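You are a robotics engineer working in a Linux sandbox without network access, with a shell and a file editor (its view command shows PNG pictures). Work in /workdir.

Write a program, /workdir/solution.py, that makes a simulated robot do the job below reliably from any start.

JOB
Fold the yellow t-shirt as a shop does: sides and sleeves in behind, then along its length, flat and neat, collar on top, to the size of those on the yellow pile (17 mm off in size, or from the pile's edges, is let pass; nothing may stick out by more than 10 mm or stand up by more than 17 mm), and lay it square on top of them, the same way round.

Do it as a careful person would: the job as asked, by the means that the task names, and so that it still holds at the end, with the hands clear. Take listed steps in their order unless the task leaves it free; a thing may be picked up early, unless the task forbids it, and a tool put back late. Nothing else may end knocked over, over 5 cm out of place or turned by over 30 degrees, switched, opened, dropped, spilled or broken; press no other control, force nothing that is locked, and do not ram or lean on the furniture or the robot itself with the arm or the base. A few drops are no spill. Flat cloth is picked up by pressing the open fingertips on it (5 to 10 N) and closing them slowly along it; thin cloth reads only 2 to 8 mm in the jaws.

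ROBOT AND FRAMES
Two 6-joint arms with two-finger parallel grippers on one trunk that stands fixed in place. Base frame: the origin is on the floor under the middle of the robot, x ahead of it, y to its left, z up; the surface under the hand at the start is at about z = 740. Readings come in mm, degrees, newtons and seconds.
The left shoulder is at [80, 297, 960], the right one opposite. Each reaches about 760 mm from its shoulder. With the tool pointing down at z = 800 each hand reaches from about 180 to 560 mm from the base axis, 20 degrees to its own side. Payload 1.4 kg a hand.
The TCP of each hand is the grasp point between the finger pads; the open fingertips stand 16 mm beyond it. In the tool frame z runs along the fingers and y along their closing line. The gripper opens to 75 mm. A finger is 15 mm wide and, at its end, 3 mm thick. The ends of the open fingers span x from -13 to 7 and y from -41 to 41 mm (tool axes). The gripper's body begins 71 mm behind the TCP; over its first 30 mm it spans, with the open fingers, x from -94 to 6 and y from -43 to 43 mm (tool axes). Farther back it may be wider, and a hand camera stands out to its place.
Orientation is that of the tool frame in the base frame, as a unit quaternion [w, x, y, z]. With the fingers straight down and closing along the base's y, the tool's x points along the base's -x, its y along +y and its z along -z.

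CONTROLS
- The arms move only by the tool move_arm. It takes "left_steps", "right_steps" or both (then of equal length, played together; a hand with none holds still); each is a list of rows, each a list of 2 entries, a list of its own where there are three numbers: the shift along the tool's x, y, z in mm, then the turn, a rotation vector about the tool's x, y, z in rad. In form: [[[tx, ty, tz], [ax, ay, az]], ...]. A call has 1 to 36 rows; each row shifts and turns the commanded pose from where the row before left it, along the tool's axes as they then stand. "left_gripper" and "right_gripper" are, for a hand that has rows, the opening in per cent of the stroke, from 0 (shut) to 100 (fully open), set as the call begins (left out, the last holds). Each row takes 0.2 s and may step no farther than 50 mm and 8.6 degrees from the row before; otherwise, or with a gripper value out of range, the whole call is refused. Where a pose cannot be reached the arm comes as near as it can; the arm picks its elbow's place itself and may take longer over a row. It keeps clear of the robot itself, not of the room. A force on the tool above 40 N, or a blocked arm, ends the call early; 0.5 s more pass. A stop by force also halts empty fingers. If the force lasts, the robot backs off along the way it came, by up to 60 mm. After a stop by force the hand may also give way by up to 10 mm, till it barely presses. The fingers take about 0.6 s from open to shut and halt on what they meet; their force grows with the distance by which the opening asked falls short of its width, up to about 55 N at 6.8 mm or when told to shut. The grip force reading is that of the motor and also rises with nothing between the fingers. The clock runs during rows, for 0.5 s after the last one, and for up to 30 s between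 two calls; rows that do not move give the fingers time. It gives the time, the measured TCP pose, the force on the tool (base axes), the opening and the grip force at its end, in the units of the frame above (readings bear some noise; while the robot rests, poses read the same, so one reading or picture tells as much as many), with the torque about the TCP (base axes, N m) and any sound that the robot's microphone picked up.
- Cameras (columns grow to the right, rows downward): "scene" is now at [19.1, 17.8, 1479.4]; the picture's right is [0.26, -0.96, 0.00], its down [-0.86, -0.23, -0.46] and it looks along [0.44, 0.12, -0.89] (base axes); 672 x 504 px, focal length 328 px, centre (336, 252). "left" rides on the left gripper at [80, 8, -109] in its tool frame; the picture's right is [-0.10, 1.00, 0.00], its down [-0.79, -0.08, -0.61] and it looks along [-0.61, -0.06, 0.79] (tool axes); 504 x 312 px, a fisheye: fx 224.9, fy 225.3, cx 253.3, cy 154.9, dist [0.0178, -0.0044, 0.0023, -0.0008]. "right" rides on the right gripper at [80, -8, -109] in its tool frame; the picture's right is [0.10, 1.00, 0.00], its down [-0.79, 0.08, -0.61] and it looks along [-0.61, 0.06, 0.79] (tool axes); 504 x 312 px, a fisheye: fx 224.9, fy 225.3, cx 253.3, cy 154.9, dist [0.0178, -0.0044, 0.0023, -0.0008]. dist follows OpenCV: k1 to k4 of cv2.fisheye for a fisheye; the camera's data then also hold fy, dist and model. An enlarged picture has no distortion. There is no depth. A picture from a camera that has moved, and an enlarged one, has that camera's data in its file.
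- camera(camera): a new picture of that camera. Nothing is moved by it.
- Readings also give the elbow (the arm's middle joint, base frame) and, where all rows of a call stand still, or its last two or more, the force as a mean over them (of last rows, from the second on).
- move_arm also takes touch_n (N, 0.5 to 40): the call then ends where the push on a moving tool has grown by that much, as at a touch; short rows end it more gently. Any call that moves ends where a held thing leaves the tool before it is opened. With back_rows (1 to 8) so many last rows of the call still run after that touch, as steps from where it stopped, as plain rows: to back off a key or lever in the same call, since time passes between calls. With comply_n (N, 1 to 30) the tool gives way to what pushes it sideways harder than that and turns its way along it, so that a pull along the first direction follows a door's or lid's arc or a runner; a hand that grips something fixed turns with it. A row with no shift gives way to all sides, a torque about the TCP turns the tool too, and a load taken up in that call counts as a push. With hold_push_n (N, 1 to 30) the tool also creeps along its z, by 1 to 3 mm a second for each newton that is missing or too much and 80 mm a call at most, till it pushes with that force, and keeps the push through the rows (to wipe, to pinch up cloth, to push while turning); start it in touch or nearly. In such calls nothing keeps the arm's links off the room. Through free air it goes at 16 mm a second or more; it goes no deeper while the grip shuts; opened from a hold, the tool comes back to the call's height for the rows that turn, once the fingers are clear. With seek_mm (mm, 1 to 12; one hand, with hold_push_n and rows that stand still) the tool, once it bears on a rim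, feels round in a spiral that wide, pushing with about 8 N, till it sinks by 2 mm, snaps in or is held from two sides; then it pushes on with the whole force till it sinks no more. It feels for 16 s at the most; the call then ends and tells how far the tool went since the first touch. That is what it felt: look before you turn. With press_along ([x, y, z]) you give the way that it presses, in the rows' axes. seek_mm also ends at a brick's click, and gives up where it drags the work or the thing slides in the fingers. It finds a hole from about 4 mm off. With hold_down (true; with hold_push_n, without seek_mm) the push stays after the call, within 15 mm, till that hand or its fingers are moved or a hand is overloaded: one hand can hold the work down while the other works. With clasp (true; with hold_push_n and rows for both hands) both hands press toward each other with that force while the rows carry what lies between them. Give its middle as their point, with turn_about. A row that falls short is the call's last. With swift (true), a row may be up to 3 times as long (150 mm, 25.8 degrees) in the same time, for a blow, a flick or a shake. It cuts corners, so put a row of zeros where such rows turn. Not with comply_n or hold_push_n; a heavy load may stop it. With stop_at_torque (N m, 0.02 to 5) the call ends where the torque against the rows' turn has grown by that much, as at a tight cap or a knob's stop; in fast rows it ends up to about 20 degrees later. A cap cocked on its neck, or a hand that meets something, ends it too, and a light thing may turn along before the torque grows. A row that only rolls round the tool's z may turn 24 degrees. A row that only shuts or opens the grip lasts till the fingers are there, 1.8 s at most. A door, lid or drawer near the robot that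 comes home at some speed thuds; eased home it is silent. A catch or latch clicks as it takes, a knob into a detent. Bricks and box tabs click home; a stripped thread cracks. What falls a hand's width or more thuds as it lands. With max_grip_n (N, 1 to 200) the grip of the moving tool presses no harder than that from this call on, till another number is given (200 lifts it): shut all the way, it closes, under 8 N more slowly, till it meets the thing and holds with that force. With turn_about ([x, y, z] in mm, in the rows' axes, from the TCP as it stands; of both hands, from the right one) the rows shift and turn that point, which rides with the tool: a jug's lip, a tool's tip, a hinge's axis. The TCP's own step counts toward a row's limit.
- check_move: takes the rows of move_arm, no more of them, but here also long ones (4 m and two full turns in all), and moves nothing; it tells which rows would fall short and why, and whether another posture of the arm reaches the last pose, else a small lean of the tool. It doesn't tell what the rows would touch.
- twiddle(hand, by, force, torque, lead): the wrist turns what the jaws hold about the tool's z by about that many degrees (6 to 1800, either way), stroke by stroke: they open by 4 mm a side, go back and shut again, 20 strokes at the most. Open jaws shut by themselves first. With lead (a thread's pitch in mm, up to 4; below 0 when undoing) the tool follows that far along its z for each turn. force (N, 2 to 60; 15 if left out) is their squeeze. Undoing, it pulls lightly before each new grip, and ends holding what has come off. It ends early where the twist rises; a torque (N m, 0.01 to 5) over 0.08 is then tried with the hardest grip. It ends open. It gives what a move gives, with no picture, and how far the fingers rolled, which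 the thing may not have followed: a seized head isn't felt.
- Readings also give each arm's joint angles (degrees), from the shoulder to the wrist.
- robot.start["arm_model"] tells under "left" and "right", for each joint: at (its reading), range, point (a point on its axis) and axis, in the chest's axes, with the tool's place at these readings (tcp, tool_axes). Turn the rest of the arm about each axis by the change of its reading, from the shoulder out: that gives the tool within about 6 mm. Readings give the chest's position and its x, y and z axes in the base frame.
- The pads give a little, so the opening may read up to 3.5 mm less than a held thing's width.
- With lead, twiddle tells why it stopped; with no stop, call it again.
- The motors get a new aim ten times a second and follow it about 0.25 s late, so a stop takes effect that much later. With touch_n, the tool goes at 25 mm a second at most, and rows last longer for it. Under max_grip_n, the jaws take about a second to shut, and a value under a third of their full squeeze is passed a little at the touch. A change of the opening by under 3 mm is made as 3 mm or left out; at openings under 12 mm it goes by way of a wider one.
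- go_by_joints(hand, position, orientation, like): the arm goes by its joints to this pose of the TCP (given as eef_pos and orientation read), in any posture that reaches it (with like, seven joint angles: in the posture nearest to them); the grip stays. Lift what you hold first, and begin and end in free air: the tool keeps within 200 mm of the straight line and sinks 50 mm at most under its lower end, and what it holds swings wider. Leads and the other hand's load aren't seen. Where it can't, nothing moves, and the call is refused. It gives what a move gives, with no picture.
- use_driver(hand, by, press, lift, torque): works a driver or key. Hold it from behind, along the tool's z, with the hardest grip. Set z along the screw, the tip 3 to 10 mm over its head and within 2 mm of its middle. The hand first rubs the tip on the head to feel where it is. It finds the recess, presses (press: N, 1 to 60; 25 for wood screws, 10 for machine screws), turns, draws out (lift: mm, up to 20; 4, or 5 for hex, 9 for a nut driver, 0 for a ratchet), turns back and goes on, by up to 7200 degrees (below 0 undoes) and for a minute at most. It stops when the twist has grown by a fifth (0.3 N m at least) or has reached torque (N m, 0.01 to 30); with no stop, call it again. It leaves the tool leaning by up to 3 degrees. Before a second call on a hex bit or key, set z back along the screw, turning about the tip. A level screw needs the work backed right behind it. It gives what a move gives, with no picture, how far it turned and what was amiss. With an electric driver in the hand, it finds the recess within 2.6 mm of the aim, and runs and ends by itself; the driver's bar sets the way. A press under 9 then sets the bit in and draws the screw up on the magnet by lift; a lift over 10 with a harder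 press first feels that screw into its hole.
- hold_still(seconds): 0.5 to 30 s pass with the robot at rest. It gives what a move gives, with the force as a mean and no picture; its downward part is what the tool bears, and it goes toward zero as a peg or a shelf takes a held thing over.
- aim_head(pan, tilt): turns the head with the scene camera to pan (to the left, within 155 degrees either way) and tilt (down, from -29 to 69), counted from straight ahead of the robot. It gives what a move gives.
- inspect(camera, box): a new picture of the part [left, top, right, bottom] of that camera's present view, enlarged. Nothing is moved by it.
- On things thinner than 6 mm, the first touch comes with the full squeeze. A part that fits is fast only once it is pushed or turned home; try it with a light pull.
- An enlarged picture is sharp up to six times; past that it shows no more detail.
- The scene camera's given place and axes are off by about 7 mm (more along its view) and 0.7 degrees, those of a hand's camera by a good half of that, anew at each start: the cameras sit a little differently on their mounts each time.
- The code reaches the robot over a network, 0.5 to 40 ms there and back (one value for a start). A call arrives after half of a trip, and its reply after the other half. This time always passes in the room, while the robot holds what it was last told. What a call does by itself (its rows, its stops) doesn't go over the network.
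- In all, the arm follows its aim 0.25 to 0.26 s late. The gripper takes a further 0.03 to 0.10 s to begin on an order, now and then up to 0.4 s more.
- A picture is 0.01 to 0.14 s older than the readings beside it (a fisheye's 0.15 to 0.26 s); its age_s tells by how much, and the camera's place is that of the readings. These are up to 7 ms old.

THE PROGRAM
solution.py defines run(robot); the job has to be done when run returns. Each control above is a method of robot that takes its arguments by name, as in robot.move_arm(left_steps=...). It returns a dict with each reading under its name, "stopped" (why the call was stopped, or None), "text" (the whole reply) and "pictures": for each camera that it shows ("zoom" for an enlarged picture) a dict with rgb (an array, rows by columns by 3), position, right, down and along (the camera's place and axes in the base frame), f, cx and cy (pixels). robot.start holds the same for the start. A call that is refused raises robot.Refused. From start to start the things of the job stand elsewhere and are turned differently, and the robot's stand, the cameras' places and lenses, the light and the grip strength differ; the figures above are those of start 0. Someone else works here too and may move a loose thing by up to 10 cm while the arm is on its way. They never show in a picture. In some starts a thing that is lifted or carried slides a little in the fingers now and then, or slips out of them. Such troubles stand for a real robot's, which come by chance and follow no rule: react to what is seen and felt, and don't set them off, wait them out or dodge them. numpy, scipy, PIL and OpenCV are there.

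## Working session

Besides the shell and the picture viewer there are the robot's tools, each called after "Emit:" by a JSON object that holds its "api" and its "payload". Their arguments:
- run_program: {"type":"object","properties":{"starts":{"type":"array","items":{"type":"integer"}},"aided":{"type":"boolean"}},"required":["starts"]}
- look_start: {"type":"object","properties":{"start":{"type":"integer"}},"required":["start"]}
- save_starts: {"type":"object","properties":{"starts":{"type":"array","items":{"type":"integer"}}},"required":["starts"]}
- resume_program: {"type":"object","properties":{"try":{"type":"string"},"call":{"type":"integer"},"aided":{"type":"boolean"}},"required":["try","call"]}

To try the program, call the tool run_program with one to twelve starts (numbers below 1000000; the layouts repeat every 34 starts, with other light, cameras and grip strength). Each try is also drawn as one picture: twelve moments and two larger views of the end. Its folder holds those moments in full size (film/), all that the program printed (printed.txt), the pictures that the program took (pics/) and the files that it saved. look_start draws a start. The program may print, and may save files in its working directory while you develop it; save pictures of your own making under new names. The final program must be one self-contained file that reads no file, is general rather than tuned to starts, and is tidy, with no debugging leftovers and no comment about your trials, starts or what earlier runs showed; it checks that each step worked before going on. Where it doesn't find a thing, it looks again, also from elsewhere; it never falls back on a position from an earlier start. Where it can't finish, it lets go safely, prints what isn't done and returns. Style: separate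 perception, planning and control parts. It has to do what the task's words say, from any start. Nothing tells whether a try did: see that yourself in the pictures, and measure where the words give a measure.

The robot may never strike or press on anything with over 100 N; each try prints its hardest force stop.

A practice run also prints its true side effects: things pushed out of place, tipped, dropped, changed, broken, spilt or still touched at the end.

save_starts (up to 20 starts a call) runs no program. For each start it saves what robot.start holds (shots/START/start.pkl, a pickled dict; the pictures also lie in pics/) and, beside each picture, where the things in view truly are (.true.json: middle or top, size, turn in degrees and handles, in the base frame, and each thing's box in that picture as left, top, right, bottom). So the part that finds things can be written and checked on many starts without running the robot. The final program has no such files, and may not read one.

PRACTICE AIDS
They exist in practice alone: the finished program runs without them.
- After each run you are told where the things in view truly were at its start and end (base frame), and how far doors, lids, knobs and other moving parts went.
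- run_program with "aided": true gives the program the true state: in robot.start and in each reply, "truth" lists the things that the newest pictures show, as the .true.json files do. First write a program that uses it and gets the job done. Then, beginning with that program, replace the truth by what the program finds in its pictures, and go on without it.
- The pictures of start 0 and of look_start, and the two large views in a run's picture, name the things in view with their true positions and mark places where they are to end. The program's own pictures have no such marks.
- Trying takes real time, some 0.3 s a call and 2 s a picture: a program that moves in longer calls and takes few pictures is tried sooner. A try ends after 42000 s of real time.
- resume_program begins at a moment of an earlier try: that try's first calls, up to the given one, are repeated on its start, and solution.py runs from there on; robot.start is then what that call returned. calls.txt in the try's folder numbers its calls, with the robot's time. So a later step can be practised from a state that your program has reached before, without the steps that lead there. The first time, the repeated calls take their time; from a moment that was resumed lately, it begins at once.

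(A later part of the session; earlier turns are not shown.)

```bash
cd /workdir/dev; cat job8.py p16.py
```

```text
PARK = {"left": Goal(np.array([150.0, 540, 1000]), 70, 10, slack=1), "right": Goal(np.array([90.0, -540, 1000]), -82, 10, slack=1)}
SIDE = {"left": 1, "right": -1}
def above(xy, z=0.0): return np.r_[xy, TABLE_Z + z]
def wrap(degrees): return (degrees + 180) % 360 - 180
def between(a, b, shift, turn, length=432):
    mid = a.at(length / 2, 0) + shift * (b.at(length / 2, 0) - a.at(length / 2, 0))
    return centred(mid, a.angle + turn * (b.angle - a.angle), length)
def half_outline(hem, shoulder):
    """face down, with the flap on the +v side folded in"""
    return np.vstack([[(0, hem), (418, shoulder)], OUTLINE[OUTLINE[:, 1] < 80][:-1], [(0, -164.5)]])
def trailing_angle(start, end, angle, length=240.0):
    """The way that a thing lies after its front was towed in a straight line."""
    way = bearing(end - start); off = np.radians(wrap(angle - way))
    return angle + np.degrees(2 * np.arctan(np.tan(off / 2) * np.exp(-np.linalg.norm(end - start) / length)) - off)

class Job:
    def __init__(self, robot):
        self.robot, self.m = robot, Motion(robot)
        robot.aim_head(pan=-10, tilt=60)
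        self.scene = None
    def zoom(self, poly, z=750):
        px = self.scene.project(np.c_[poly, np.full(len(poly), z)])
        mid, half = (px.max(0) + px.min(0)) / 2, ((px.max(0) - px.min(0)) / 2 / (4, 3)).max() * np.array([4, 3])
        half = np.minimum(half, (336, 252)); mid = np.clip(mid, half, (672, 504) - half)
        r = self.robot.inspect(camera="scene", box=[int(x) for x in np.r_[mid - half, mid + half]])
        for t in r.get("truth", []):
            if "own_corners" in t: note(f"  TRUTH top {t['top_z']} own {t['own_corners']} neck {t.get('neck')} corners {t['corners']}".replace(".0", ""))
            elif "folded" in t["name"]: note(f"  SLAB {t['centre']} {t['yaw'] + 90} tilt {t['tilt']}".replace(".0", ""))
        return Camera(r["pictures"]["zoom"])
    def look(self, poly=None, z=CLOTH_Z):
        self.m.travel(PARK)
        if poly is None:
            self.scene = Camera(self.robot.camera(camera="scene")["pictures"]["scene"])
        self.view = View([self.scene] if poly is None else [self.zoom(poly)], z)
        return self.view
    def calibrate(self, hands, field, z=CLOTH_Z):
        for h in hands:
            cam = Camera(self.robot.camera(camera=h)["pictures"][h]); a = self.m.arms[h]
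            a.learn_fingers(cam); a.learn_place(cam, self.view.grid, field, z)
    def cost(self, hand, goals):
        q, total = None, 0.0
        for goal in goals:
            q, miss = self.m.chains[hand].solve(goal, q); total += miss
        return total
    def best(self, hand, ways):
        costs = [self.cost(hand, way) for way in ways]; note(f"  costs {hand} {np.round(costs).astype(int)}")
        return ways[int(np.argmin(costs))]
    def press(self, goals, harder=0, load=7.0, learn=True):
        m = self.m; todo = goals
        for depth in (2, 7, 12, 17):
            m.glide([{h: g.but(-UP * depth) for h, g in todo.items()}], step=9.5)
            todo = {h: g for h, g in todo.items() if m.arms[h].force[2] < 5 and m.arms[h].tip[2] - g.tip[2] + depth < 5}
            if not todo: break
        m.bear({h: load + harder for h in goals})
        weak = {h: load + harder for h in goals if m.arms[h].force[2] < 0.8 * load}
        if weak: note(f"  weak {list(weak)}"); m.bear(weak)
        state(m, f"press {depth}", goals)
        for h, g in goals.items():
            arm = m.arms[h]
            if learn and abs(arm.tip[2] - g.tip[2]) < 14:
                arm.learn_touch(max(g.tip[2] + 1, TABLE_Z + (arm.opening / 2 + 3) * abs(np.sin(np.radians(g.tilt)))), 2.5)
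    def peek(self, h): self.robot.inspect(camera=h, box=[172, 110, 332, 230])
    def pinch(self, goals, field, opening=40, z=CLOTH_Z, deeper=None, show=()):
        m = self.m
        if field is not None:
            m.travel({h: g.but(UP * 70) for h, g in goals.items()}, opening)
            self.calibrate(goals, field, z)
        todo = dict(goals)
        for attempt in range(3):
            m.glide([{h: g.but(UP * 26) for h, g in todo.items()}], step=15, opening=opening + 8 * attempt)
            self.press(todo, 2 * attempt)
            for h in show:
                if h in todo: self.peek(h)
            m.grip(todo, 0, max_grip_n=40)
            for h in show:
                if h in todo: self.peek(h)
            note("  landed " + str({h: ((m.arms[h].tip - goals[h].tip).round(1), m.arms[h].opening, m.arms[h].force[2]) for h in todo}))
            todo = {h: g.but(deeper[h] if deeper else 0) for h, g in todo.items() if not 0.8 < m.arms[h].opening < 12}
            if not todo: return True
            note("  MISSED " + str(list(todo)))
            if attempt == 2: return False
            m.grip(todo, 26)
            m.glide([{h: g.but(UP * 48) for h, g in todo.items()}], step=20)
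    def release(self, ways, opening=40):
        m = self.m
        state(m, "laid", ways)
        m.grip(ways, opening)
        m.glide([{h: m.arms[h].goal.but(w, slack=0.5) for h, w in ways.items()}], step=20)
    def turn(self, shape, F1, field):
        m = self.m; F0 = shape.frame
        frames = [between(F0, F1, min(1, 1.8 * s), s) for s in np.linspace(0, 1, 7)]
        def way(heading, uv, lean):
            return [Goal(above(F.at(*uv), 10 if i else 2), heading + F.angle - F0.angle, lean, slack=0.6 if i else 0) for i, F in enumerate(frames)]
        chosen = {}
        for h, holds, lean in (("left", [(30, 135)], 5), ("right", [(362, -165), (325, -205), (280, -185), (230, -135)], 20)):
            for hold in holds:
                uv = F0.local(shape.at(*hold))
                chosen[h] = self.best(h, [way(x, uv, lean)[::3] for x in range(-60, 141, 20)])
                if self.cost(h, chosen[h]) < 25: break
            note(f"  hold {h} {hold} heading {chosen[h][0].heading}")
        self.pinch({h: w[0] for h, w in chosen.items()}, field)
        ways = {h: way(w[0].heading, F0.local(m.arms[h].tip[:2]), w[0].lean) for h, w in chosen.items()}
        m.glide([{h: w[0].but(UP * 10) for h, w in ways.items()}] + [{h: w[i] for h, w in ways.items()} for i in range(1, len(frames))], step=25)
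        self.release({h: UP * 55 for h in ways})
    def flip(self, shape, G, hem, shoulder, field, path, taut=16):
        m = self.m; F = shape.frame
        spots = {"left": (26, -hem), "right": (394, -shoulder)}
        g = {h: Goal(above(shape.at(*spots[h]), 2), F.angle + 180, 12) for h in HANDS}
        self.pinch(g, field)
        span = np.linalg.norm((m.arms["left"].tip - m.arms["right"].tip)[:2]) + taut
        end = {"left": np.array([26, hem * 0.96]), "right": np.array([26 + span, shoulder * 0.97])}
        def line(back, z, slack=1.0, G=G):
            return {h: Goal(above(G.at(end[h][0], end[h][1] - back), z), G.angle + 180, 12, slack=slack) for h in HANDS}
        first = {h: g[h].but(np.r_[F.v * 20, 60], slack=.5) for h in HANDS}
        start, top = Frame(F.at(0, -2 * hem + 40), F.angle), Frame(G.at(0, -path[0][0]), G.angle)
        rise = [line(0, z, G=between(start, top, shift, turn)) for shift, turn, z in ((0.15, 0.1, 190), (0.5, 0.5, 310))]
        m.glide([first] + rise + [line(*path[0])], step=35)
        state(m, "top"); self.zoom(rect(G, -60, 500, 330), 900)
        m.glide([line(*p) for p in path[1:]] + [line(0, 14, .5)], step=25)
        self.release({h: np.r_[G.v * 12, 55] for h in g})
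    def fold_over(self, shape, mask, widths, field, high, opening=42, inside=28):
        m = self.m; F = shape.frame
        u, v = side_edge(self.view, mask, F, 1, (10, 400)); far = line_fit(u, v); note(f"  far edge {v[::43]}")
        line = [F.at(u, np.polyval(far, u) - w) for u, w in zip((0, 400), widths)]
        L = Frame(line[0], bearing(line[1] - line[0]))
        rim = {"left": (16, -164.5), "right": (322, -251)}
        held = {h: L.local(shape.at(*rim[h]) + F.v * inside) for h in HANDS}
        g = {h: Goal(above(L.at(held[h][0], held[h][1] - opening / 2), 2), F.angle + 180, 8) for h in HANDS}
        self.pinch(g, field, opening)
        note(f"  held {held} got { {h: L.local(m.arms[h].tip[:2]) for h in g} }")
        view = View([self.zoom(rect(F, -60, 500, 300))]); keep("p", view, F)
        mask = view.blob(rect(F, 0, 400, 70)); moved = {h: 0.0 for h in HANDS}
        if mask is not None:
            u2, v2 = side_edge(view, mask & self.free, F, 1, (10, 400)); change = v2 - np.interp(u2, u, v); fine = np.abs(change) < 40
            note(f"  far edge moved {change[::43]}")
            if fine.sum() > 200: moved = {h: np.clip(np.polyval(line_fit(u2[fine], change[fine]), held[h][0]), -28, 5) for h in HANDS}
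        ends = {"left": 24, "right": high}
        def arc(share):
            goals = {}
            for h in HANDS:
                r = -held[h][1]; a = share * (np.pi - np.arcsin((ends[h] - 18) / r))
                z = ends[h] if share == 1 else max(8 + 10 * share + (0.8 + 0.2 * share ** 3) * r * np.sin(a), ends[h] + 5 if share > 0.5 else 0)
                v = -r * np.cos(a) - 3 * share + moved[h] - (opening / 2 + moved[h]) * (1 - share) ** 3
                goals[h] = replace(g[h], tip=above(L.at(held[h][0], v), z), slack=.4)
            return goals
        m.glide([arc(s) for s in (0.14, 0.32, 0.52, 0.72, 0.88, 1)], step=22)
        state(m, "laid")
        m._call({h: [[[0, 0, 0], [0, 0, 0]]] for h in HANDS}, None, left_gripper=66, right_gripper=90)
        m.glide([{h: m.arms[h].goal.but(np.r_[F.v * 12, 50], slack=0.5) for h in HANDS}], step=20)
    def fold_length(self, S, end, corners, mask, field, high, length, inside=40, tilt=3, target=(220, -50)):
        m = self.m; opening = inside + 12
        ring = S.local(self.view.contour(mask)); model = np.c_[ring, outward_normals(ring, 5)][ring[:, 0] < 105][::2]
        lean = {"left": 35, "right": 23}
        g = {h: Goal(above(S.at(corners[h][0] - inside + opening / 2, corners[h][1]), 3), wrap(S.angle + 90 * SIDE[h]), lean[h], tilt * SIDE[h], slack=0.02, floor=TABLE_Z + 36 * (h == "right")) for h in HANDS}
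        deeper = {h: np.r_[-S.u * 5 + S.v * SIDE[h] * 4, 0] for h in HANDS}
        self.pinch(g, field, opening, 746, deeper=deeper, show=HANDS)
        note(f"  corners {corners} got { {h: S.local(m.arms[h].tip[:2]) for h in g} }")
        spot = {h: corners[h][0] - inside for h in g}; held = np.mean(list(spot.values()))
        def pair(F, u, z, spread=4, slack=0.3, lean=0):
            return {h: replace(g[h], tip=above(F.at(u + spot[h] - held, corners[h][1] - SIDE[h] * spread), z), slack=slack, tilt=lean * SIDE[h], heading=g[h].heading + F.angle - S.angle) for h in HANDS}
        lifted = S.at(held + 34, 0); route = [pair(S, held + 24, 30, 1, lean=tilt), pair(S, held + 34, 150, lean=tilt)]
        for share in (0.33, 0.67, 1):
            at = lifted + share * (np.array(target) - lifted); F = Frame(at, trailing_angle(lifted, at, S.angle))
            route.append(pair(F, 0, 150 + 35 * share, lean=tilt))
        m.glide(route, step=22)
        state(m, "towed")
        guess = Frame(F.at(95 - held, 0), F.angle)
        view = View([self.zoom(rect(guess, -90, 260, 190))], 746)
        mask = view.blob(rect(guess, 0, 90, 70)); H = guess
        if mask is not None:
            H, share = follow_edges(view, mask & self.free, model, guess)
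            note(f"  hem guess {guess.origin} {guess.angle:.1f} found {guess.local(H.origin)} {H.angle - guess.angle:.1f} share {share:.2f} hands {H.local(at)}")
            keep("t", view, guess, [H.at(*model[:, :2].T)[i:i + 1] for i in range(0, len(model), 2)], u=(-90, 300), v=(-160, 160))
            if share < 0.35: H = guess
        fold = end - length; r = held - fold
        last = np.sqrt(r ** 2 - (high - 25) ** 2)
        m.glide([pair(H, H.local(at)[0] - 12, 184), pair(H, fold + 40, 178), pair(H, fold - 40, 165), pair(H, fold - 0.62 * r, max(125, high + 30)), pair(H, fold - 0.9 * last, max(80, high + 12)), pair(H, fold - last, high)], step=22)
        self.release({h: np.r_[-H.u * 10 - H.v * SIDE[h] * 12, 45] for h in g}, 68)
        return Frame(H.at(fold, 0), wrap(H.angle + 180))
    def side_pinch(self, K, at, edge, field, tilt=14, scoop=14, opening=54, outside=11, lean=8):
        m = self.m; h = "right"; half = opening / 2 * np.cos(np.radians(tilt)); arm = m.arms[h]
        g = Goal(above(K.at(at, edge - outside + half), (opening / 2 + 3) * np.sin(np.radians(tilt))), K.angle, lean, tilt, floor=TABLE_Z + 36)
        m.travel({h: g.but(UP * 80)}, opening)
        self.calibrate([h], field, 754)
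        m.glide([{h: g.but(UP * 36)}], step=15)
        self.press({h: g}, learn=False)
        arm.goal = replace(g, tip=arm.tip); self.peek(h)
        m.glide([{h: arm.goal.but(np.r_[K.v * scoop, 0.7 * (TABLE_Z + 2 - g.tip[2])])}], step=scoop / 4, opening=0, rest=3, forces={h: -UP * 7})
        state(m, "shut", [h]); self.peek(h)
        got = K.local(arm.tip[:2]); note(f"  got {got} edge {edge} at {at}")
        return got
    def drag(self, K, length, at, edge, Q, field, top, tilt, mark):
        m = self.m; h = "right"; arm = m.arms[h]
        got = self.side_pinch(K, at, edge, field)
        T = centred(Q.at(108, 0), Q.angle, length); u, v = got[0], edge + 21
        def goal(xy, angle, z, tilt): return {h: Goal(above(xy, z), angle, 14, tilt, slack=0.25, floor=TABLE_Z + 36)}
        def check(tag, guess, z=810):
            camera = self.zoom(rect(T, -50, 280, 190), 800); P, score = mark.find(camera, guess, z)
            note(f"  PRINT {tag} {T.local(P.at(length / 2, 0)) - (length / 2, 0)} {P.angle - T.angle:.1f} score {score:.2f} grip in it {P.local(arm.tip[:2])}")
            keep(tag, View([camera]), Q, [rect(Q, -6, 223)], z=800, u=(-60, 280), v=(-150, 220))
            return P, score
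        a, d = K.at(u, v + 6), T.at(u, 15); span = np.linalg.norm(d - a)
        b, c = a - K.v * 0.15 * span, d + T.v * min(0.5 * span, 150)
        route = [goal(K.at(u, v + 6), K.angle, 45, 20)]
        for s in np.linspace(0, 1, 11)[1:]:
            xy = (1 - s) ** 3 * a + 3 * s * (1 - s) ** 2 * b + 3 * s * s * (1 - s) * c + s ** 3 * d
            ahead = T.local(xy)[1]
            z = min(np.interp(ahead, (150, 250), (top, 60)), 45 + 1.2 * np.linalg.norm(xy - a))
            route.append(goal(xy, np.interp(s, (0.05, 0.75), (K.angle, T.angle)), z, 25))
        m.glide(route, step=22); state(m, "over", [h])
        check("a", Frame(T.at(0, 15 - v - 12), T.angle))
        m.glide([goal(T.at(u, v + 42), T.angle, top - 4, 30), goal(T.at(u, v + 20), T.angle, 68, tilt)], step=18); state(m, "near", [h])
        guess = Frame(T.at(0, 18), T.angle)
        for tag in "bc":
            P, score = check(tag, guess)
            if score < 0.55: P = guess
            if tag == "c" and np.abs(T.local(P.at(length / 2, 0)) - (length / 2, 0)).max() < 4 and abs(P.angle - T.angle) < 2: break
            m.glide([goal(T.at(*P.local(arm.tip[:2])), arm.goal.heading + np.clip(T.angle - P.angle, -12, 12), 60, tilt)], step=10); state(m, "laid", [h])
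            guess = T
        if tag == "c": check("d", T)
        m.grip([h], 30)
        m.glide([{h: arm.goal.but(np.r_[-T.v * out, up])} for out, up in ((10, 25), (48, 80))], step=18)
        return T

def run(robot):
    J = Job(robot); m = J.m
    view = J.look(); F, share = find_flat_shirt(view)
    Q, share = find_pile(view, F.at(*OUTLINE.T)); note(f"START {F.origin} {F.angle:.1f} pile {Q.at(108, 0)} {Q.angle:.1f}")
    J.free = view.grid.fill(rect(Q, -20, 235, 112)) == 0
    def shape_of(F, outline, name):
        view = J.look(rect(F, -60, 500, 300)); mask = view.blob(rect(F, 0, 400)) & J.free
        s = Shape(view.contour(mask), F, outline)
        note(f"{name}: shift {F.local(s.frame.origin)} {s.frame.angle - F.angle:.1f} share {s.share:.2f} strain {s.strain:.1f}")
        keep(name, view, s.frame, [s.at(*along_outline(outline, 10).T)])
        return s, mask, view.grid.distance(mask)
    def measure(F, length, z, name):
        view = J.look(rect(F, -60, length + 60, 200), z); mask = view.blob(rect(F, 0, length - 30)) & J.free
        S = square_up(view, mask, F, length)
        (ul, vl), (ur, vr) = side_edge(view, mask, S, 1, (10, length - 35)), side_edge(view, mask, S, -1, (10, length - 35))
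        ev, eu = end_edge(view, mask, S, 1, (-85, 85)); end = np.percentile(eu, 95); k = len(vl) // 9
        note(f"{name}: at {S.origin} {S.angle:.1f} shift {F.local(S.origin)} {S.angle - F.angle:.1f} left {vl[::k]} right {vr[::k]} end {end:.0f} {eu[::17]}")
        keep(name, view, S, [rect(S, 0, length)], z=z, u=(-40, length + 30), v=(-150, 150))
        return S, end, {"left": (ul, vl), "right": (ur, vr), "end": (ev, eu)}, mask, view.grid.distance(mask)
    path = [[(360, 380), (300, 335), (215, 215), (45, 38)], [(365, 380), (280, 345), (170, 200), (45, 44)]][VAR % 2]
    high3 = [48, 62][VAR // 2 % 2]
    top, tilt = [85, 100, 112][VAR % 3], [40, 28][VAR // 6 % 2]
    note(f"VARIANT path {VAR % 2} high3 {high3} top {top} tilt {tilt}")
    s, mask, field = shape_of(F, OUTLINE, "0")
    T = centred((490, 165), -88, 432)
    J.turn(s, T, field)
    s, mask, field = shape_of(T, OUTLINE, "1")
    hem, shoulder = 96, 99
    F = centred((530, 70), -135, 432)
    J.flip(s, Frame(F.at(0, -27), F.angle), hem, shoulder, field, path)
    s, mask, field = shape_of(F, half_outline(hem, shoulder), "2")
    J.fold_over(s, mask, (185, 196), field, 50)
    S, end, edges, mask, field = measure(s.frame, 430, 746, "3")
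    S = Frame(S.origin, wrap(S.angle))
    corners = {}
    for h, name in (("left", "right"), ("right", "left")):
        v = np.median(edges[name][1][-35:-5]) + 17 * SIDE[h]; corners[h] = (float(np.interp(v, *edges["end"])), float(v))
    K = J.fold_length(S, end, corners, mask, field, high3, 231)
    K, end, edges, mask, field = measure(K, 225, 754, "5")
    mark = Print(J.view.cameras[-1], K, 768)
    Q, share = find_pile(View([J.zoom(rect(Q, -120, 350, 220))]), rect(K, 0, 225, 100)); note(f"PILE {Q.at(108, 0)} {Q.angle:.1f} share {share:.2f}")
    length = end - 6
    T = J.drag(K, length, 112, float(np.interp(112, *edges["right"])), Q, field, top, tilt, mark)
    view = J.look(rect(Q, -100, 330, 200), 790)
    P, score = mark.find(view.cameras[-1], T, 810)
    note(f"  PRINT end {T.local(P.at(length / 2, 0)) - (length / 2, 0)} {P.angle - T.angle:.1f} score {score:.2f}")
    keep("6", view, Q, [rect(Q, -6, 223)], z=795, u=(-60, 280), v=(-150, 150))
    state(m, "end")
```

```bash
cd /workdir/dev; cat ctl.py dbg.py
```

```text
# ---------------------------------------------------------------- control

FRICTION = np.radians([0.33, 1.0, 1.15, 1.85, 1.2, 1.5])     # how far each joint trails its command
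STIFFNESS = np.array([80, 80, 80, 10, 10, 10.0])              # N m for each radian that a joint is held back
FINGER_POINT = np.array([5.5, 2.5, 16.0])                     # the finger's point as the hand camera sees it, jaws shut
ROW_MM, ROW_RAD = 48.0, np.radians(8.3)
STROKE = 75.0


class Arm:
    """One arm: what it was told, what it reads, and what the pictures say about its true place."""

    def __init__(self, start, hand):
        self.hand, self.chain = hand, Chain(start, hand)
        # joint offsets (6), base shift (2), camera shift (3) and turn (3) on its mount
        self.errors = np.zeros(14)
        self.doubt = np.diag(np.r_[np.radians([0.9, 1.5, 1.5, 2.2, 1.6, 2.3]), 6, 6, 4, 4, 5, [0.006] * 3] ** 2)
        self.seen_at = None
        self.read(start)
        self.command, self.lead, self.goal = self.pose, np.zeros(6), self.chain.goal(self.q, 0.0)

    def read(self, reply):
        self.joints = np.radians(np.array(reply[self.hand + "_joint angles"])[Chain.JOINTS])
        self.pose = np.array(reply[self.hand + "_eef_pos"]), quaternion_matrix(reply[self.hand + "_orientation"])
        self.force = np.array(reply[self.hand + "_contact_force"])
        self.opening = reply[self.hand + "_opening"]

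    @property
    def q(self):
        """The joints as they truly stand."""
        return self.joints + self.errors[:6]

    @property
    def tip(self):
        return self.chain.tip(self.q)

    def friction(self, q):
        """The friction grows at the shoulder with the reach."""
        reach = np.linalg.norm((self.chain.tip(q) - self.chain.points[0])[:2])
        return FRICTION * np.r_[1, 1 + 0.0027 * max(reach - 200, 0), 1 + 0.0004 * max(reach - 200, 0), 1, 1, 1]

    def bend(self, q, force):
        """How far the command must lie beyond this posture for the fingertips to push with the force."""
        tcp, tool, points, axes = self.chain.forward(q)
        return cross(axes, tcp + tool @ TIP - points) @ force / 1000 / STIFFNESS

    def commands(self, postures, force):
        """Poses to command so that the joints, for all their friction, pass through these true postures."""
        now, lead, poses, told = self.q, self.lead, [], []
        for q in postures:
            way, band = q - now, self.friction(q)
            moves = np.abs(way) > np.radians(0.13)
            keeps = (lead * way > 0) & (np.abs(lead) > 0.6 * band) & (np.abs(lead) < 1.6 * band) & (len(postures) <= 4)
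            lead = np.where(moves & ~keeps, np.sign(way) * band, lead)
            now = np.where(moves, q, now)
            told.append(now - self.errors[:6] + lead + self.bend(now, force))
            poses.append(self.chain.forward(told[-1])[:2])
        return poses, told

    def halted(self):
        """A stop has made the measured pose the commanded one."""
        self.command, self.lead = self.pose, np.zeros(6)
        self.goal = replace(self.chain.goal(self.q, self.goal.heading), slack=self.goal.slack)

    def _camera_at(self, camera, errors):
        """The hand camera's true pose if the arm had these errors."""
        read_tcp, read_tool, _, _ = self.chain.forward(self.joints)
        tcp, tool, _, _ = self.chain.forward(self.joints + errors[:6], np.r_[errors[6:8], 0])
        true = copy.copy(camera)
        true.position = tcp + tool @ (read_tool.T @ (camera.position - read_tcp) + errors[8:11])
        true.axes = tool @ Rot.from_rotvec(errors[11:]).as_matrix() @ read_tool.T @ camera.axes
        return true

    def true_camera(self, camera):
        return self._camera_at(camera, self.errors)

    def _slopes(self, measure):
        steps = np.diag(np.sqrt(np.diag(self.doubt)) * 0.01)
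        here = measure(self.errors)
        return here, np.array([(measure(self.errors + s) - here) / s.sum() for s in steps]).T

    def _accept(self, errors, doubt):
        self.errors, self.doubt = errors, (doubt + doubt.T) / 2
        self.chain.shift, self.chain.offsets = np.r_[errors[6:8], 0], errors[:6]

    def learn_fingers(self, camera):
        """Where the camera sits on its mount, from where it sees the empty fingers' points."""
        for side in (-1, 1):
            point = (FINGER_POINT + (0, self.opening / 2, 0)) * (1, side, 1)

            def pixel(errors):
                tcp, tool, _, _ = self.chain.forward(self.joints + errors[:6], np.r_[errors[6:8], 0])
                return self._camera_at(camera, errors).project(tcp + tool @ point)

            expected, slopes = self._slopes(pixel)
            seen = fingertip_pixel(camera, expected)
            spread = slopes @ self.doubt @ slopes.T + 1.5 ** 2 * np.eye(2)
            if seen is not None and (seen - expected) @ np.linalg.solve(spread, seen - expected) < 14:
                gain = self.doubt @ slopes.T @ np.linalg.inv(spread)
                self._accept(self.errors + gain @ (seen - expected), self.doubt - gain @ slopes @ self.doubt)

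    def learn_touch(self, z, error=1.5):
        """The fingertips rest on something at height z."""
        def height(errors):
            return self.chain.tip(self.joints + errors[:6])[2:]

        expected, slopes = self._slopes(height)
        spread = slopes @ self.doubt @ slopes.T + error ** 2
        gain = self.doubt @ slopes.T / spread
        note(f"  {self.hand} touch: off {expected[0] - z:.1f} sd {np.sqrt(spread[0, 0]):.1f}")
        self._accept(self.errors + gain @ (z - expected), self.doubt - gain @ slopes @ self.doubt)

    def learn_place(self, camera, grid, field, z=CLOTH_Z):
        """Where the arm truly is, from cloth edges that the scene camera has mapped. False if they don't match."""
        if self.seen_at is not None:
            moved = min(np.abs(self.joints - self.seen_at).max() / 0.4, 1.0)
            self.doubt[:6, :6] += np.eye(6) * np.radians(0.08 + 0.25 * moved) ** 2
        self.seen_at = self.joints
        pivot, true = self.tip, self.true_camera(camera)

        def move(errors):
            other = self._camera_at(camera, errors)
            turn = other.axes @ true.axes.T
            return np.r_[other.position - pivot - turn @ (true.position - pivot), Rot.from_matrix(turn).as_rotvec()]

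        _, slopes = self._slopes(move)
        prior = slopes @ self.doubt @ slopes.T
        change, posterior, share, count = register(true, grid, field, prior, pivot, z)
        surprise = change @ np.linalg.solve(prior, change)
        note(f"  {self.hand} sees: change {change[:3].round(1)} {np.degrees(change[3:]).round(1)} share {share:.2f} n {count} surprise {surprise:.0f}")
        if share < 0.45 or count < 80 or surprise > 70:
            return False
        gain = self.doubt @ slopes.T @ np.linalg.inv(prior)
        self._accept(self.errors + gain @ change, self.doubt - gain @ (prior - posterior) @ gain.T)
        return True


class Motion:
    """Moves both arms together along planned postures."""

    def __init__(self, robot):
        self.robot = robot
        self.arms = {hand: Arm(robot.start, hand) for hand in HANDS}
        self.chains = {hand: arm.chain for hand, arm in self.arms.items()}
        self.stopped, self.fell_short = None, False

    def _read(self, reply):
        for arm in self.arms.values():
            arm.read(reply)
        self.reply = reply

    def _call(self, rows, opening=None, **options):
        for hand in rows:
            options[hand + "_steps"] = rows[hand]
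            if opening is not None:
                options[hand + "_gripper"] = 100 * opening / STROKE
        self._read(self.robot.move_arm(**options))
        self.stopped = self.reply["stopped"]
        if self.stopped:
            note(f"  STOP {self.stopped}")
            for arm in self.arms.values():
                arm.halted()

    def _find_command(self, hands):
        """After a row fell short the commanded pose is unknown; a stop at the slightest push makes it the measured one."""
        for way in (1, -1, 1):
            self._call({hand: [[(self.arms[hand].pose[1].T @ UP * way * 6).tolist(), [0, 0, 0]]] * 3 for hand in hands},
                       touch_n=0.5)
            if self.stopped:
                return
        for hand in hands:
            self.arms[hand].halted()

    def follow(self, postures, opening=None, rest=0, forces=None):
        """Play lists of true postures, one a row; opening is in mm. Gives the reason if it ended early."""
        count = max(len(way) for way in postures.values()) + rest
        forces = forces or {hand: np.zeros(3) for hand in postures}
        plans = {hand: self.arms[hand].commands(list(way) + [way[-1]] * (count - len(way)), forces[hand])
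                 for hand, way in postures.items()}
        rows, last = [], {hand: self.arms[hand].command for hand in plans}
        for i in range(count):
            steps = {hand: (poses[i][0] - last[hand][0], Rot.from_matrix(last[hand][1].T @ poses[i][1]).as_rotvec())
                     for hand, (poses, _) in plans.items()}
            parts = int(max(max(np.linalg.norm(s) / ROW_MM, np.linalg.norm(t) / ROW_RAD) for s, t in steps.values())) + 1
            for _ in range(parts):
                row = {}
                for hand, (shift, turn) in steps.items():
                    place, tool = last[hand]
                    last[hand] = place + shift / parts, tool @ Rot.from_rotvec(turn / parts).as_matrix()
                    row[hand] = [(tool.T @ shift / parts).tolist(), (turn / parts).tolist()], last[hand], plans[hand][1][i]
                rows.append(row)
        for first in range(0, len(rows), 36):
            chunk = rows[first:first + 36]
            self._call({hand: [row[hand][0] for row in chunk] for hand in plans}, opening)
            reason = self.stopped or next((text for key, text in self.reply.items() if "hand out of reach" in key), None)
            self.fell_short = bool(reason and not self.stopped)
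            if reason:
                if self.fell_short:
                    note(f"  SHORT {[k[:5] for k in self.reply if 'out of reach' in k]} {reason}")
                    self._find_command(plans)
                return reason
            for hand in plans:
                arm = self.arms[hand]
                _, arm.command, told = chunk[-1][hand]
                band = 1.6 * arm.friction(arm.q)
                arm.lead = np.clip(told - arm.joints - arm.bend(arm.q, forces[hand]), -band, band)
        return None

    def postures(self):
        return {hand: arm.q for hand, arm in self.arms.items()}

    def glide(self, route, step=25.0, opening=None, rest=0, forces=None):
        """Move the fingertips through a list of {hand: goal}, in straight lines of `step` mm a row."""
        rows, starts = [], {hand: self.arms[hand].goal for hand in route[0]}
        for ends in route:
            length = max(max(np.linalg.norm(ends[h].tip - starts[h].tip) / step,
                             np.abs(np.subtract(astuple(ends[h])[1:4], astuple(starts[h])[1:4])).max() / 6) for h in ends)
            count = max(1, int(np.ceil(length - 0.05)))
            rows += [{h: starts[h].toward(ends[h], i / count) for h in ends} for i in range(1, count + 1)]
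            starts = ends
        for caution in range(3):
            postures, now, worst = {hand: [] for hand in starts}, self.postures(), (0,)
            for chain in self.chains.values():
                chain.caution = caution
            for row in rows:
                now, miss, gap = solve_both(self.chains, row, now, steady=True)
                for hand in row:
                    postures[hand].append(now[hand])
                if miss > worst[0]: worst = (miss, gap, " ".join(f"{h[0]} {row[h].tip.round()} q {np.degrees(now[h]).round()}" for h in row))
            if worst[0] > 15: note("  hard goal miss %.0f gap %.0f %s" % worst)
            for hand, goal in starts.items():
                self.arms[hand].goal = goal
            reason = self.follow(postures, opening, rest, forces)
            if not (reason and self.fell_short):
                break
            rows = rows[np.argmin([sum(np.linalg.norm(g.tip - self.arms[h].tip) for h, g in row.items()) for row in rows]):]
        for chain in self.chains.values():
            chain.caution = 0
        return reason

    def clearance(self, postures):
        """The least gap between the two arms in these postures."""
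        return ball_gaps(*(arm.chain.balls(postures.get(hand, arm.q)) for hand, arm in self.arms.items())).min()

    def travel(self, goals, opening=None):
        """Swing to the goals together, or one arm after the other where that keeps them farther apart."""
        ends, _, _ = solve_both(self.chains, goals, {h: q for h, q in self.postures().items() if h not in goals})

        def gap(order):
            at, least = {}, 40.0
            for hands in order:
                for share in np.linspace(0.1, 1, 10):
                    at.update({h: self.arms[h].q + share * (ends[h] - self.arms[h].q) for h in hands})
                    least = min(least, self.clearance(at))
            return least - 5 * len(order)

        order = max([[tuple(goals)]] + ([[("left",), ("right",)], [("right",), ("left",)]] if len(goals) > 1 else []), key=gap)
        if gap(order) < 25: note(f"  travel {order} gap {gap(order):.0f}")
        for hands in order:
            reason = self.swing({hand: ends[hand] for hand in hands}, opening)
            if reason:
                return reason
            for hand in hands:
                self.arms[hand].goal = goals[hand]
        return None

    def swing(self, ends, opening=None, clear=850.0):
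        """Go by the joints to these postures, with the empty fingertips kept high on the way."""
        count = 2
        for hand, end in ends.items():
            arm = self.arms[hand]
            poses = [arm.chain.forward(q)[:2] for q in np.linspace(arm.q, end, 9)]
            count = max(count, *(8 * max(np.linalg.norm(b[0] - a[0]) / 40, Rot.from_matrix(a[1].T @ b[1]).magnitude() / 0.125)
                                 for a, b in zip(poses, poses[1:])))
        count, postures = int(np.ceil(count)), {}
        for hand, end in ends.items():
            arm, way = self.arms[hand], []
            heights = arm.tip[2], arm.chain.tip(end)[2]
            for i, q in enumerate(np.linspace(arm.q, end, count + 1)[1:-1], 1):
                goal = arm.chain.goal(q, 0.0)
                height = min(clear, heights[0] + 25 * i, heights[1] + 25 * (count - i))
                way.append(arm.chain.solve(goal.but(UP * max(height - goal.tip[2], 0), slack=0.3), q)[0])
            postures[hand] = way + [end]
        return self.follow(postures, opening)

    def bear(self, loads):
        """Press straight down with so many newtons, from where the fingertips rest."""
        for hand, load in loads.items():
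            arm = self.arms[hand]
            band = arm.friction(arm.q)
            arm.lead = np.clip(arm.bend(arm.q, -UP * load), -band / 2, band / 2)
        return self.follow({hand: [self.arms[hand].q] for hand in loads}, forces={hand: -UP * load for hand, load in loads.items()})

    def grip(self, hands, opening, **options):
        """Set the jaws and leave the arms as they are."""
        self._call({hand: [[[0, 0, 0], [0, 0, 0]]] for hand in hands}, opening, **options)
        return self.stopped

import os, time, pickle, json
_T0 = time.time()
START = int(os.getcwd().split("start")[-1].split("_")[0]) if "start" in os.path.basename(os.getcwd()) else 0
VAR = START // 34
np.set_printoptions(precision=1, suppress=True, linewidth=170)
def note(text):
    with open("log.txt", "a") as f: f.write(text + "\n")
def state(m, tag, hands=("left", "right")):
    s = f"[{tag}] t={m.reply['t']:.1f} real={time.time()-_T0:.0f} gap={m.clearance({}):.0f}"
    for h in hands:
        a = m.arms[h]; g = a.chain.goal(a.q, a.goal.heading)
        s += f"\n    {h[0]} tip={a.tip.round(1)} e={(a.tip-a.goal.tip).round(1)} h/l/t={g.heading:.0f}/{g.lean:.0f}/{g.tilt:.0f} F={a.force} o={a.opening}"
    note(s)
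def keep(name, view, frame, polys=(), z=745, u=(-60, 500), v=(-280, 280)):
    U, V = np.meshgrid(np.arange(u[1], u[0], -1.0), np.arange(v[1], v[0], -1.0), indexing="ij")
    px = view.cameras[-1].project(np.dstack([frame.at(U, V), np.full(U.shape, z)])).astype(np.float32)
    im = cv2.remap(view.cameras[-1].rgb, px[..., 0], px[..., 1], cv2.INTER_LINEAR)
    for poly in polys:
        l = frame.local(poly)
        for a, b in zip(l, np.roll(l, -1, 0)):
            for p in np.linspace(a, b, max(2, int(np.linalg.norm(a - b) / 6))): cv2.circle(im, (int(round(v[1] - p[1])), int(round(u[1] - p[0]))), 1, (0, 0, 255), -1)
    cv2.imwrite(f"top_{name}.png", im[..., ::-1])
def rect(frame, u0, u1, half=94.5): return frame.at(np.array([u0, u0, u1, u1], float), np.array([half, -half, -half, half]))
```

```bash
cd /workdir/dev; cat head.py per.py
```

```text
import copy
from dataclasses import astuple, dataclass, replace

import cv2
import numpy as np
from scipy import ndimage
from scipy.optimize import least_squares
from scipy.spatial import cKDTree
from scipy.spatial.transform import Rotation as Rot

# ---------------------------------------------------------------- perception

TABLE_Z = 740.0
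CLOTH_Z = 742.0


class Camera:
    """A picture with its lens and its pose in the base frame."""

    def __init__(self, picture):
        self.rgb = picture["rgb"]
        self.position = np.array(picture["position"], float)
        axes = np.array([picture["right"], picture["down"], picture["along"]], float).T
        self.axes = Rot.from_matrix(axes).as_matrix()
        self.focal = np.array([picture["f"], picture.get("fy", picture["f"])], float)
        self.centre = np.array([picture["cx"], picture["cy"]], float) - 0.5
        self.dist = np.array(picture["dist"]) if picture.get("model") == "fisheye" else None

    def moved(self, change, pivot=None):
        """The camera shifted by change[:3] (mm) and turned by change[3:] (rad) about the pivot."""
        other = copy.copy(self)
        turn = Rot.from_rotvec(change[3:]).as_matrix()
        pivot = self.position if pivot is None else pivot
        other.position = pivot + turn @ (self.position - pivot) + change[:3]
        other.axes = turn @ self.axes
        return other

    def _bend(self, angle):
        return 1 + sum(k * angle ** (2 * i + 2) for i, k in enumerate(self.dist))

    def project(self, points):
        local = (np.asarray(points, float) - self.position) @ self.axes
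        if self.dist is None:
            return self.centre + self.focal * local[..., :2] / local[..., 2:]
        radius = np.linalg.norm(local[..., :2], axis=-1, keepdims=True) + 1e-9
        angle = np.arctan2(radius, local[..., 2:])
        return self.centre + self.focal * local[..., :2] / radius * angle * self._bend(angle)

    def local_rays(self, pixels):
        flat = (np.asarray(pixels, float) - self.centre) / self.focal
        if self.dist is None:
            rays = np.concatenate([flat, np.ones_like(flat[..., :1])], -1)
            return rays / np.linalg.norm(rays, axis=-1, keepdims=True)
        radius = np.linalg.norm(flat, axis=-1, keepdims=True) + 1e-9
        angle = radius
        for _ in range(5):
            angle = radius / self._bend(angle)
        return np.concatenate([flat / radius * np.sin(angle), np.cos(angle)], -1)

    def hit(self, local_rays, z):
        """Where rays meet the level plane at height z."""
        rays = local_rays @ self.axes.T
        return self.position[:2] + rays[..., :2] * (z - self.position[2]) / np.minimum(rays[..., 2:], -0.02)


def yellowness(rgb):
    """Green against blue with the tone curve undone, so that sun and shade read alike."""
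    level = cv2.GaussianBlur(rgb.astype(np.float32), (0, 0), 0.8)
    light = np.log((level + 6) / (268 - level))
    return light[..., 1] - light[..., 2]


class Grid:
    """A view from above: rows run against x, columns against y."""

    def __init__(self, x_range=(60, 960), y_range=(-760, 700), cell=1.5):
        self.x1, self.y1, self.cell = x_range[1], y_range[1], cell
        self.xy = np.stack(np.meshgrid(np.arange(x_range[1], x_range[0], -cell),
                                       np.arange(y_range[1], y_range[0], -cell), indexing="ij"), -1)

    def index(self, xy):
        """(column, row) of base-frame points."""
        xy = np.asarray(xy, float)
        return np.stack([self.y1 - xy[..., 1], self.x1 - xy[..., 0]], -1) / self.cell

    def point(self, index):
        index = np.asarray(index, float) * self.cell
        return np.stack([self.x1 - index[..., 1], self.y1 - index[..., 0]], -1)

    def render(self, camera, image, z):
        pixels = camera.project(np.dstack([self.xy, np.full(self.xy.shape[:2], z)])).astype(np.float32)
        return cv2.remap(image, pixels[..., 0], pixels[..., 1], cv2.INTER_LINEAR)

    def fill(self, polygon):
        mask = np.zeros(self.xy.shape[:2], np.uint8)
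        cv2.fillPoly(mask, [np.round(self.index(polygon) * 16).astype(np.int32)], 1, shift=4)
        return mask

    def sample(self, image, xy):
        at = self.index(xy)
        return ndimage.map_coordinates(image, [at[..., 1], at[..., 0]], order=1, mode="nearest")

    def distance(self, mask):
        """Signed distance (mm) to the edge of the mask, below zero inside."""
        mask = mask.astype(np.uint8)
        outside = cv2.distanceTransform(1 - mask, cv2.DIST_L2, cv2.DIST_MASK_PRECISE)
        inside = cv2.distanceTransform(mask, cv2.DIST_L2, cv2.DIST_MASK_PRECISE)
        return cv2.GaussianBlur((outside - inside + mask - 0.5) * self.cell, (0, 0), 1.0)


def direction(degrees):
    return np.array([np.cos(np.radians(degrees)), np.sin(np.radians(degrees))])


def bearing(way):
    return float(np.degrees(np.arctan2(way[1], way[0])))


class Frame:
    """A place on the table: u runs from hem to collar, v to the left of that."""

    def __init__(self, origin, angle):
        self.origin, self.angle = np.array(origin, float), float(angle)
        self.u, self.v = direction(angle), direction(angle + 90)

    def at(self, u, v):
        return self.origin + np.multiply.outer(u, self.u) + np.multiply.outer(v, self.v)

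    def local(self, xy):
        return (np.asarray(xy) - self.origin) @ np.array([self.u, self.v]).T


# Half the outline of the flat shirt, (u, v) in mm from the middle of the hem.
HALF_OUTLINE = np.array([(0, 164.5), (259, 165), (261, 169), (251, 195), (252, 204), (330, 256), (339, 255),
                         (363, 216), (388, 170), (406, 127), (430, 65), (442, 53), (433, 42), (428, 22), (427, 0)])
OUTLINE = np.vstack([HALF_OUTLINE, HALF_OUTLINE[-2::-1] * (1, -1)])


def cloth_level(yellow, where):
    """The yellowness half way between the table's and the cloth's."""
    values = yellow[where]
    level = 0.8
    for _ in range(3):
        if (values > level).sum() < 50 or (values < level).sum() < 50:
            break
        level = (np.median(values[values > level]) + np.median(values[values < level])) / 2
    return float(np.clip(level, 0.55, 1.15))


def edge_rays(camera):
    """Rays (camera axes) to the places where cloth meets table, leaving out the dark robot."""
    yellow = yellowness(camera.rgb)
    bright = cv2.GaussianBlur(camera.rgb.max(2).astype(np.float32), (0, 0), 0.8)
    level = cloth_level(yellow, bright > 70)
    cloth = yellow > level
    if not (cloth & (bright > 70)).any():
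        return np.zeros((0, 3))
    dark = bright < 0.5 * np.percentile(bright[cloth & (bright > 70)], 25)
    usable = ~ndimage.binary_dilation(dark, iterations=4)
    pixels = []
    for axis, (a, b) in enumerate(((np.s_[:, :-1], np.s_[:, 1:]), (np.s_[:-1], np.s_[1:]))):
        rows, columns = np.nonzero((cloth[a] != cloth[b]) & usable[a])
        found = np.c_[columns, rows].astype(float)
        first, second = yellow[a][rows, columns], yellow[b][rows, columns]
        found[:, axis] += (level - first) / (second - first)
        pixels.append(found)
    return camera.local_rays(np.vstack(pixels))


def register(camera, grid, field, prior, pivot=None, z=CLOTH_Z):
    """Move the camera till the cloth edges that it sees lie on those of the distance field.

    Returns the move, its covariance, and the share and number of edge points that then agree.
    """
    rays = edge_rays(camera)
    rays = rays[(rays @ camera.axes.T)[:, 2] < -0.15]
    rays = rays[np.abs(grid.sample(field, camera.hit(rays, z))) < 80]
    rays = rays[::max(1, len(rays) // 500)]
    change = np.zeros(6)
    if len(rays) < 30:
        return change, prior, 0.0, 0
    steps = np.diag([0.3] * 3 + [0.001] * 3)
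    belief = np.linalg.inv(prior)
    for width in (40, 30, 20, 14, 10, 7, 5, 4, 3, 2.5, 2, 2, 2):
        gap = grid.sample(field, camera.moved(change, pivot).hit(rays, z))
        slope = np.array([(grid.sample(field, camera.moved(change + s, pivot).hit(rays, z)) - gap) / s.sum()
                          for s in steps]).T
        noise = np.maximum(np.linalg.norm(slope[:, 3:], axis=1) / camera.focal[0], 1.0)
        weight = 1 / (1 + (gap / noise / width) ** 2) ** 2 / noise ** 2 / (4 * width ** 2)
        normal = slope.T @ (weight[:, None] * slope) + belief
        change -= np.linalg.solve(normal, slope.T @ (weight * gap) + belief @ change)
    agree = np.abs(gap) < 2.5 * noise
    return change, np.linalg.inv(normal), float(agree.mean()), int(agree.sum())


def fingertip_pixel(camera, expected):
    """The point of the dark finger near the expected pixel, or None where it doesn't stand out."""
    column, row = np.round(expected).astype(int)
    left, top = column - 24, row - 24
    window = cv2.GaussianBlur(camera.rgb.max(2).astype(np.float32), (0, 0), 0.7)[top:top + 60, left:left + 49]
    finger, ground = np.percentile(window[-15:], 10), np.percentile(window[:8], 10)
    if ground < 1.7 * finger + 10:
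        return None
    labels, count = ndimage.label(window < (finger + ground) / 2)
    if not labels[-1].any():
        return None
    rows, columns = np.nonzero(labels == np.bincount(labels[-1])[1:].argmax() + 1)
    point = rows <= rows.min() + 2
    if rows.min() < 3 or point.sum() > 24:
        return None
    return np.array([columns[point].mean() + left, rows.min() + top])


class View:
    """What the scene camera shows of the table, seen from above."""

    def __init__(self, cameras, z=CLOTH_Z):
        self.grid, self.cameras = Grid(), cameras
        self.cloth = self.mask(z)

    def image(self, make, z):
        """One top view from all pictures; later, closer ones lie over earlier ones."""
        merged = None
        for camera in self.cameras:
            layer = self.grid.render(camera, make(camera.rgb), z)
            seen = self.grid.render(camera, np.ones(camera.rgb.shape[:2], np.float32), z) > 0.999
            if merged is None:
                merged = layer
            merged[seen] = layer[seen]
        return merged

    def mask(self, z):
        """Yellow cloth, as if all of it lay at height z."""
        yellow = self.image(yellowness, z)
        colour = cv2.GaussianBlur(self.image(lambda rgb: rgb.astype(np.float32), z), (0, 0), 2)
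        lit = colour.max(2) > 45
        mask = (yellow > cloth_level(yellow, lit)) & lit & (colour[..., 1] > 0.56 * colour[..., 0])
        return ndimage.binary_fill_holes(ndimage.binary_opening(mask, iterations=2))

    def blob(self, near, z=None):
        """The patch of cloth that covers most of the given polygon, or None."""
        labels, _ = ndimage.label(self.cloth if z is None else self.mask(z))
        counts = np.bincount(labels[self.grid.fill(near) > 0], minlength=2)[1:]
        return labels == counts.argmax() + 1 if counts.max() > 500 else None

    def contour(self, mask):
        contours, _ = cv2.findContours(mask.astype(np.uint8), cv2.RETR_EXTERNAL, cv2.CHAIN_APPROX_NONE)
        return self.grid.point(max(contours, key=len)[:, 0])


def find_flat_shirt(view):
    """The frame of the spread-out shirt and the share of its outline that is seen, by template search."""
    grid, step = view.grid, 4
    coarse = cv2.resize(view.cloth.astype(np.float32), None, fx=1 / step, fy=1 / step, interpolation=cv2.INTER_AREA)
    size = 60
    coarse = cv2.copyMakeBorder(coarse, size, size, size, size, cv2.BORDER_CONSTANT) - 0.5
    best = (-np.inf,)
    for angle in range(-180, 180, 4):
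        shape = Frame((0, 0), angle).at(OUTLINE[:, 0] - 220, OUTLINE[:, 1])
        body = np.zeros((2 * size + 1, 2 * size + 1), np.uint8)
        cv2.fillPoly(body, [np.round(size - shape[:, ::-1] / (grid.cell * step)).astype(np.int32)], 1)
        rim = cv2.dilate(body, np.ones((7, 7), np.uint8)) - body
        _, score, _, place = cv2.minMaxLoc(cv2.matchTemplate(coarse, body - rim.astype(np.float32), cv2.TM_CCORR))
        best = max(best, (score, angle, place))
    _, angle, place = best
    middle = grid.point((np.array(place) + 0.5) * step)
    return fit_outline(view, Frame(middle - 220 * direction(angle), angle), OUTLINE)


def fit_outline(view, frame, outline, mask=None):
    """Shift and turn the frame till the outline lies on the cloth's edge; also gives the share that does."""
    field = view.grid.distance(view.cloth if mask is None else mask)
    points = along_outline(outline, 5)

    def gaps(x):
        return view.grid.sample(field, Frame(x[:2], x[2]).at(*points.T))

    x = np.r_[frame.origin, frame.angle]
    for width in (12, 4):
        x = least_squares(gaps, x, loss="cauchy", f_scale=width, x_scale=[1, 1, 0.2], diff_step=None).x
    return Frame(x[:2], x[2]), float((np.abs(gaps(x)) < 8).mean())


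def patch(view, mask, frame, u_range=(-60, 520), v_range=(-300, 300)):
    """The mask resampled in the frame's own axes, a millimetre a cell, with the u and v of its rows and columns."""
    u, v = np.arange(*u_range, dtype=float), np.arange(*v_range, dtype=float)
    return view.grid.sample(mask.astype(np.float32), frame.at(*np.meshgrid(u, v, indexing="ij"))) > 0.5, u, v


def side_edge(view, mask, frame, side, u_range):
    """u and v along the cloth's left (side 1) or right (side -1) edge."""
    cells, u, v = patch(view, mask, frame, u_range)
    rows = cells.any(1)
    return u[rows], side * np.where(cells[rows], side * v, -np.inf).max(1)


def end_edge(view, mask, frame, end, v_range):
    """v and u along the cloth's collar-side (end 1) or hem-side (end -1) edge."""
    cells, u, v = patch(view, mask, frame, v_range=v_range)
    columns = cells.any(0)
    return v[columns], end * np.where(cells[:, columns].T, end * u, -np.inf).max(1)


def line_fit(x, y):
    """Slope and offset of a line through the points, little swayed by bumps."""
    fit = np.polyfit(x, y, 1)
    for _ in range(5):
        fit = np.polyfit(x, y, 1, w=1 / np.hypot(1, (y - np.polyval(fit, x)) / 3))
    return fit


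def square_up(view, mask, frame, length):
    """The frame moved onto a folded piece: u along its side edges, the origin in the middle of its near end."""
    for _ in range(2):
        left, right = (line_fit(*side_edge(view, mask, frame, side, (20, length - 45))) for side in (1, -1))
        slope, offset = (left + right) / 2
        frame = Frame(frame.at(0, offset), frame.angle + np.degrees(np.arctan(slope)))
        frame = Frame(frame.at(np.median(end_edge(view, mask, frame, -1, (-70, 70))[1]), 0), frame.angle)
    return frame


def along_outline(outline, spacing):
    return np.vstack([np.linspace(a, b, max(1, int(np.linalg.norm(b - a) / spacing)), endpoint=False)
                      for a, b in zip(outline, np.roll(outline, -1, 0))])


def outward_normals(ring, reach):
    tangent = np.roll(ring, -reach, 0) - np.roll(ring, reach, 0)
    area = (ring[:, 0] * np.roll(ring[:, 1], -1) - ring[:, 1] * np.roll(ring[:, 0], -1)).sum()
    return np.sign(area) * tangent[:, ::-1] * (1, -1) / (np.linalg.norm(tangent, axis=1, keepdims=True) + 1e-9)


class Shape:
    """An outline bent smoothly onto the cloth's edge: tells where each point of the pattern has got to."""

    KNOTS = np.array([(u, v) for u in (0, 110, 220, 330, 440) for v in (-260, -130, 0, 130, 260)], float)
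    FREEDOM = np.r_[40, 25, 25, [9] * len(KNOTS)]

    def __init__(self, edge, frame, outline):
        self.start, self.weights = frame, np.zeros((len(self.FREEDOM), 2))
        points, edge = along_outline(outline, 5), frame.local(edge)
        edge_normals, basis = outward_normals(edge, 4)[::3], self._basis(points)
        edge = edge[::3]
        for width in (30, 30, 20, 20, 14, 10, 10, 7, 7, 5, 5, 4, 4):
            bent = points + basis @ self.weights
            normals = outward_normals(bent, 1)
            ours, theirs = np.c_[bent, width * normals], np.c_[edge, width * edge_normals]
            i = np.r_[np.arange(len(bent)), cKDTree(ours).query(theirs)[1]]
            j = np.r_[cKDTree(theirs).query(ours)[1], np.arange(len(edge))]
            gaps = np.linalg.norm(edge[j] - bent[i], axis=1)
            trust = 1 / (1 + (gaps / width) ** 2) / width
            ways = np.vstack([normals[i], 0.15 * normals[i, ::-1] * (1, -1)]) * np.tile(trust, 2)[:, None]
            rows = (np.tile(basis[i], (2, 1))[:, :, None] * ways[:, None]).reshape(len(ways), -1)
            wanted = (np.tile(edge[j] - points[i], (2, 1)) * ways).sum(1)
            self.weights = np.linalg.solve(rows.T @ rows + 4 * np.eye(rows.shape[1]), rows.T @ wanted).reshape(-1, 2)
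        self.share = float((gaps < 8).mean())
        self.strain = float(np.abs(self.weights[1:]).max())
        middle = self.at(np.array([0.0, 430.0]), np.zeros(2))
        self.frame = Frame(middle[0], frame.angle + bearing(np.diff(frame.local(middle), axis=0)[0]))

    def _basis(self, points):
        bumps = np.exp(-((points[..., None, :] - self.KNOTS) ** 2).sum(-1) / (2 * 110 ** 2))
        return np.concatenate([np.ones_like(points[..., :1]), (points - (220, 0)) / 200, bumps], -1) * self.FREEDOM

    def at(self, u, v):
        points = np.stack([u, v], -1).astype(float)
        return self.start.at(*(points + self._basis(points) @ self.weights).T)
```

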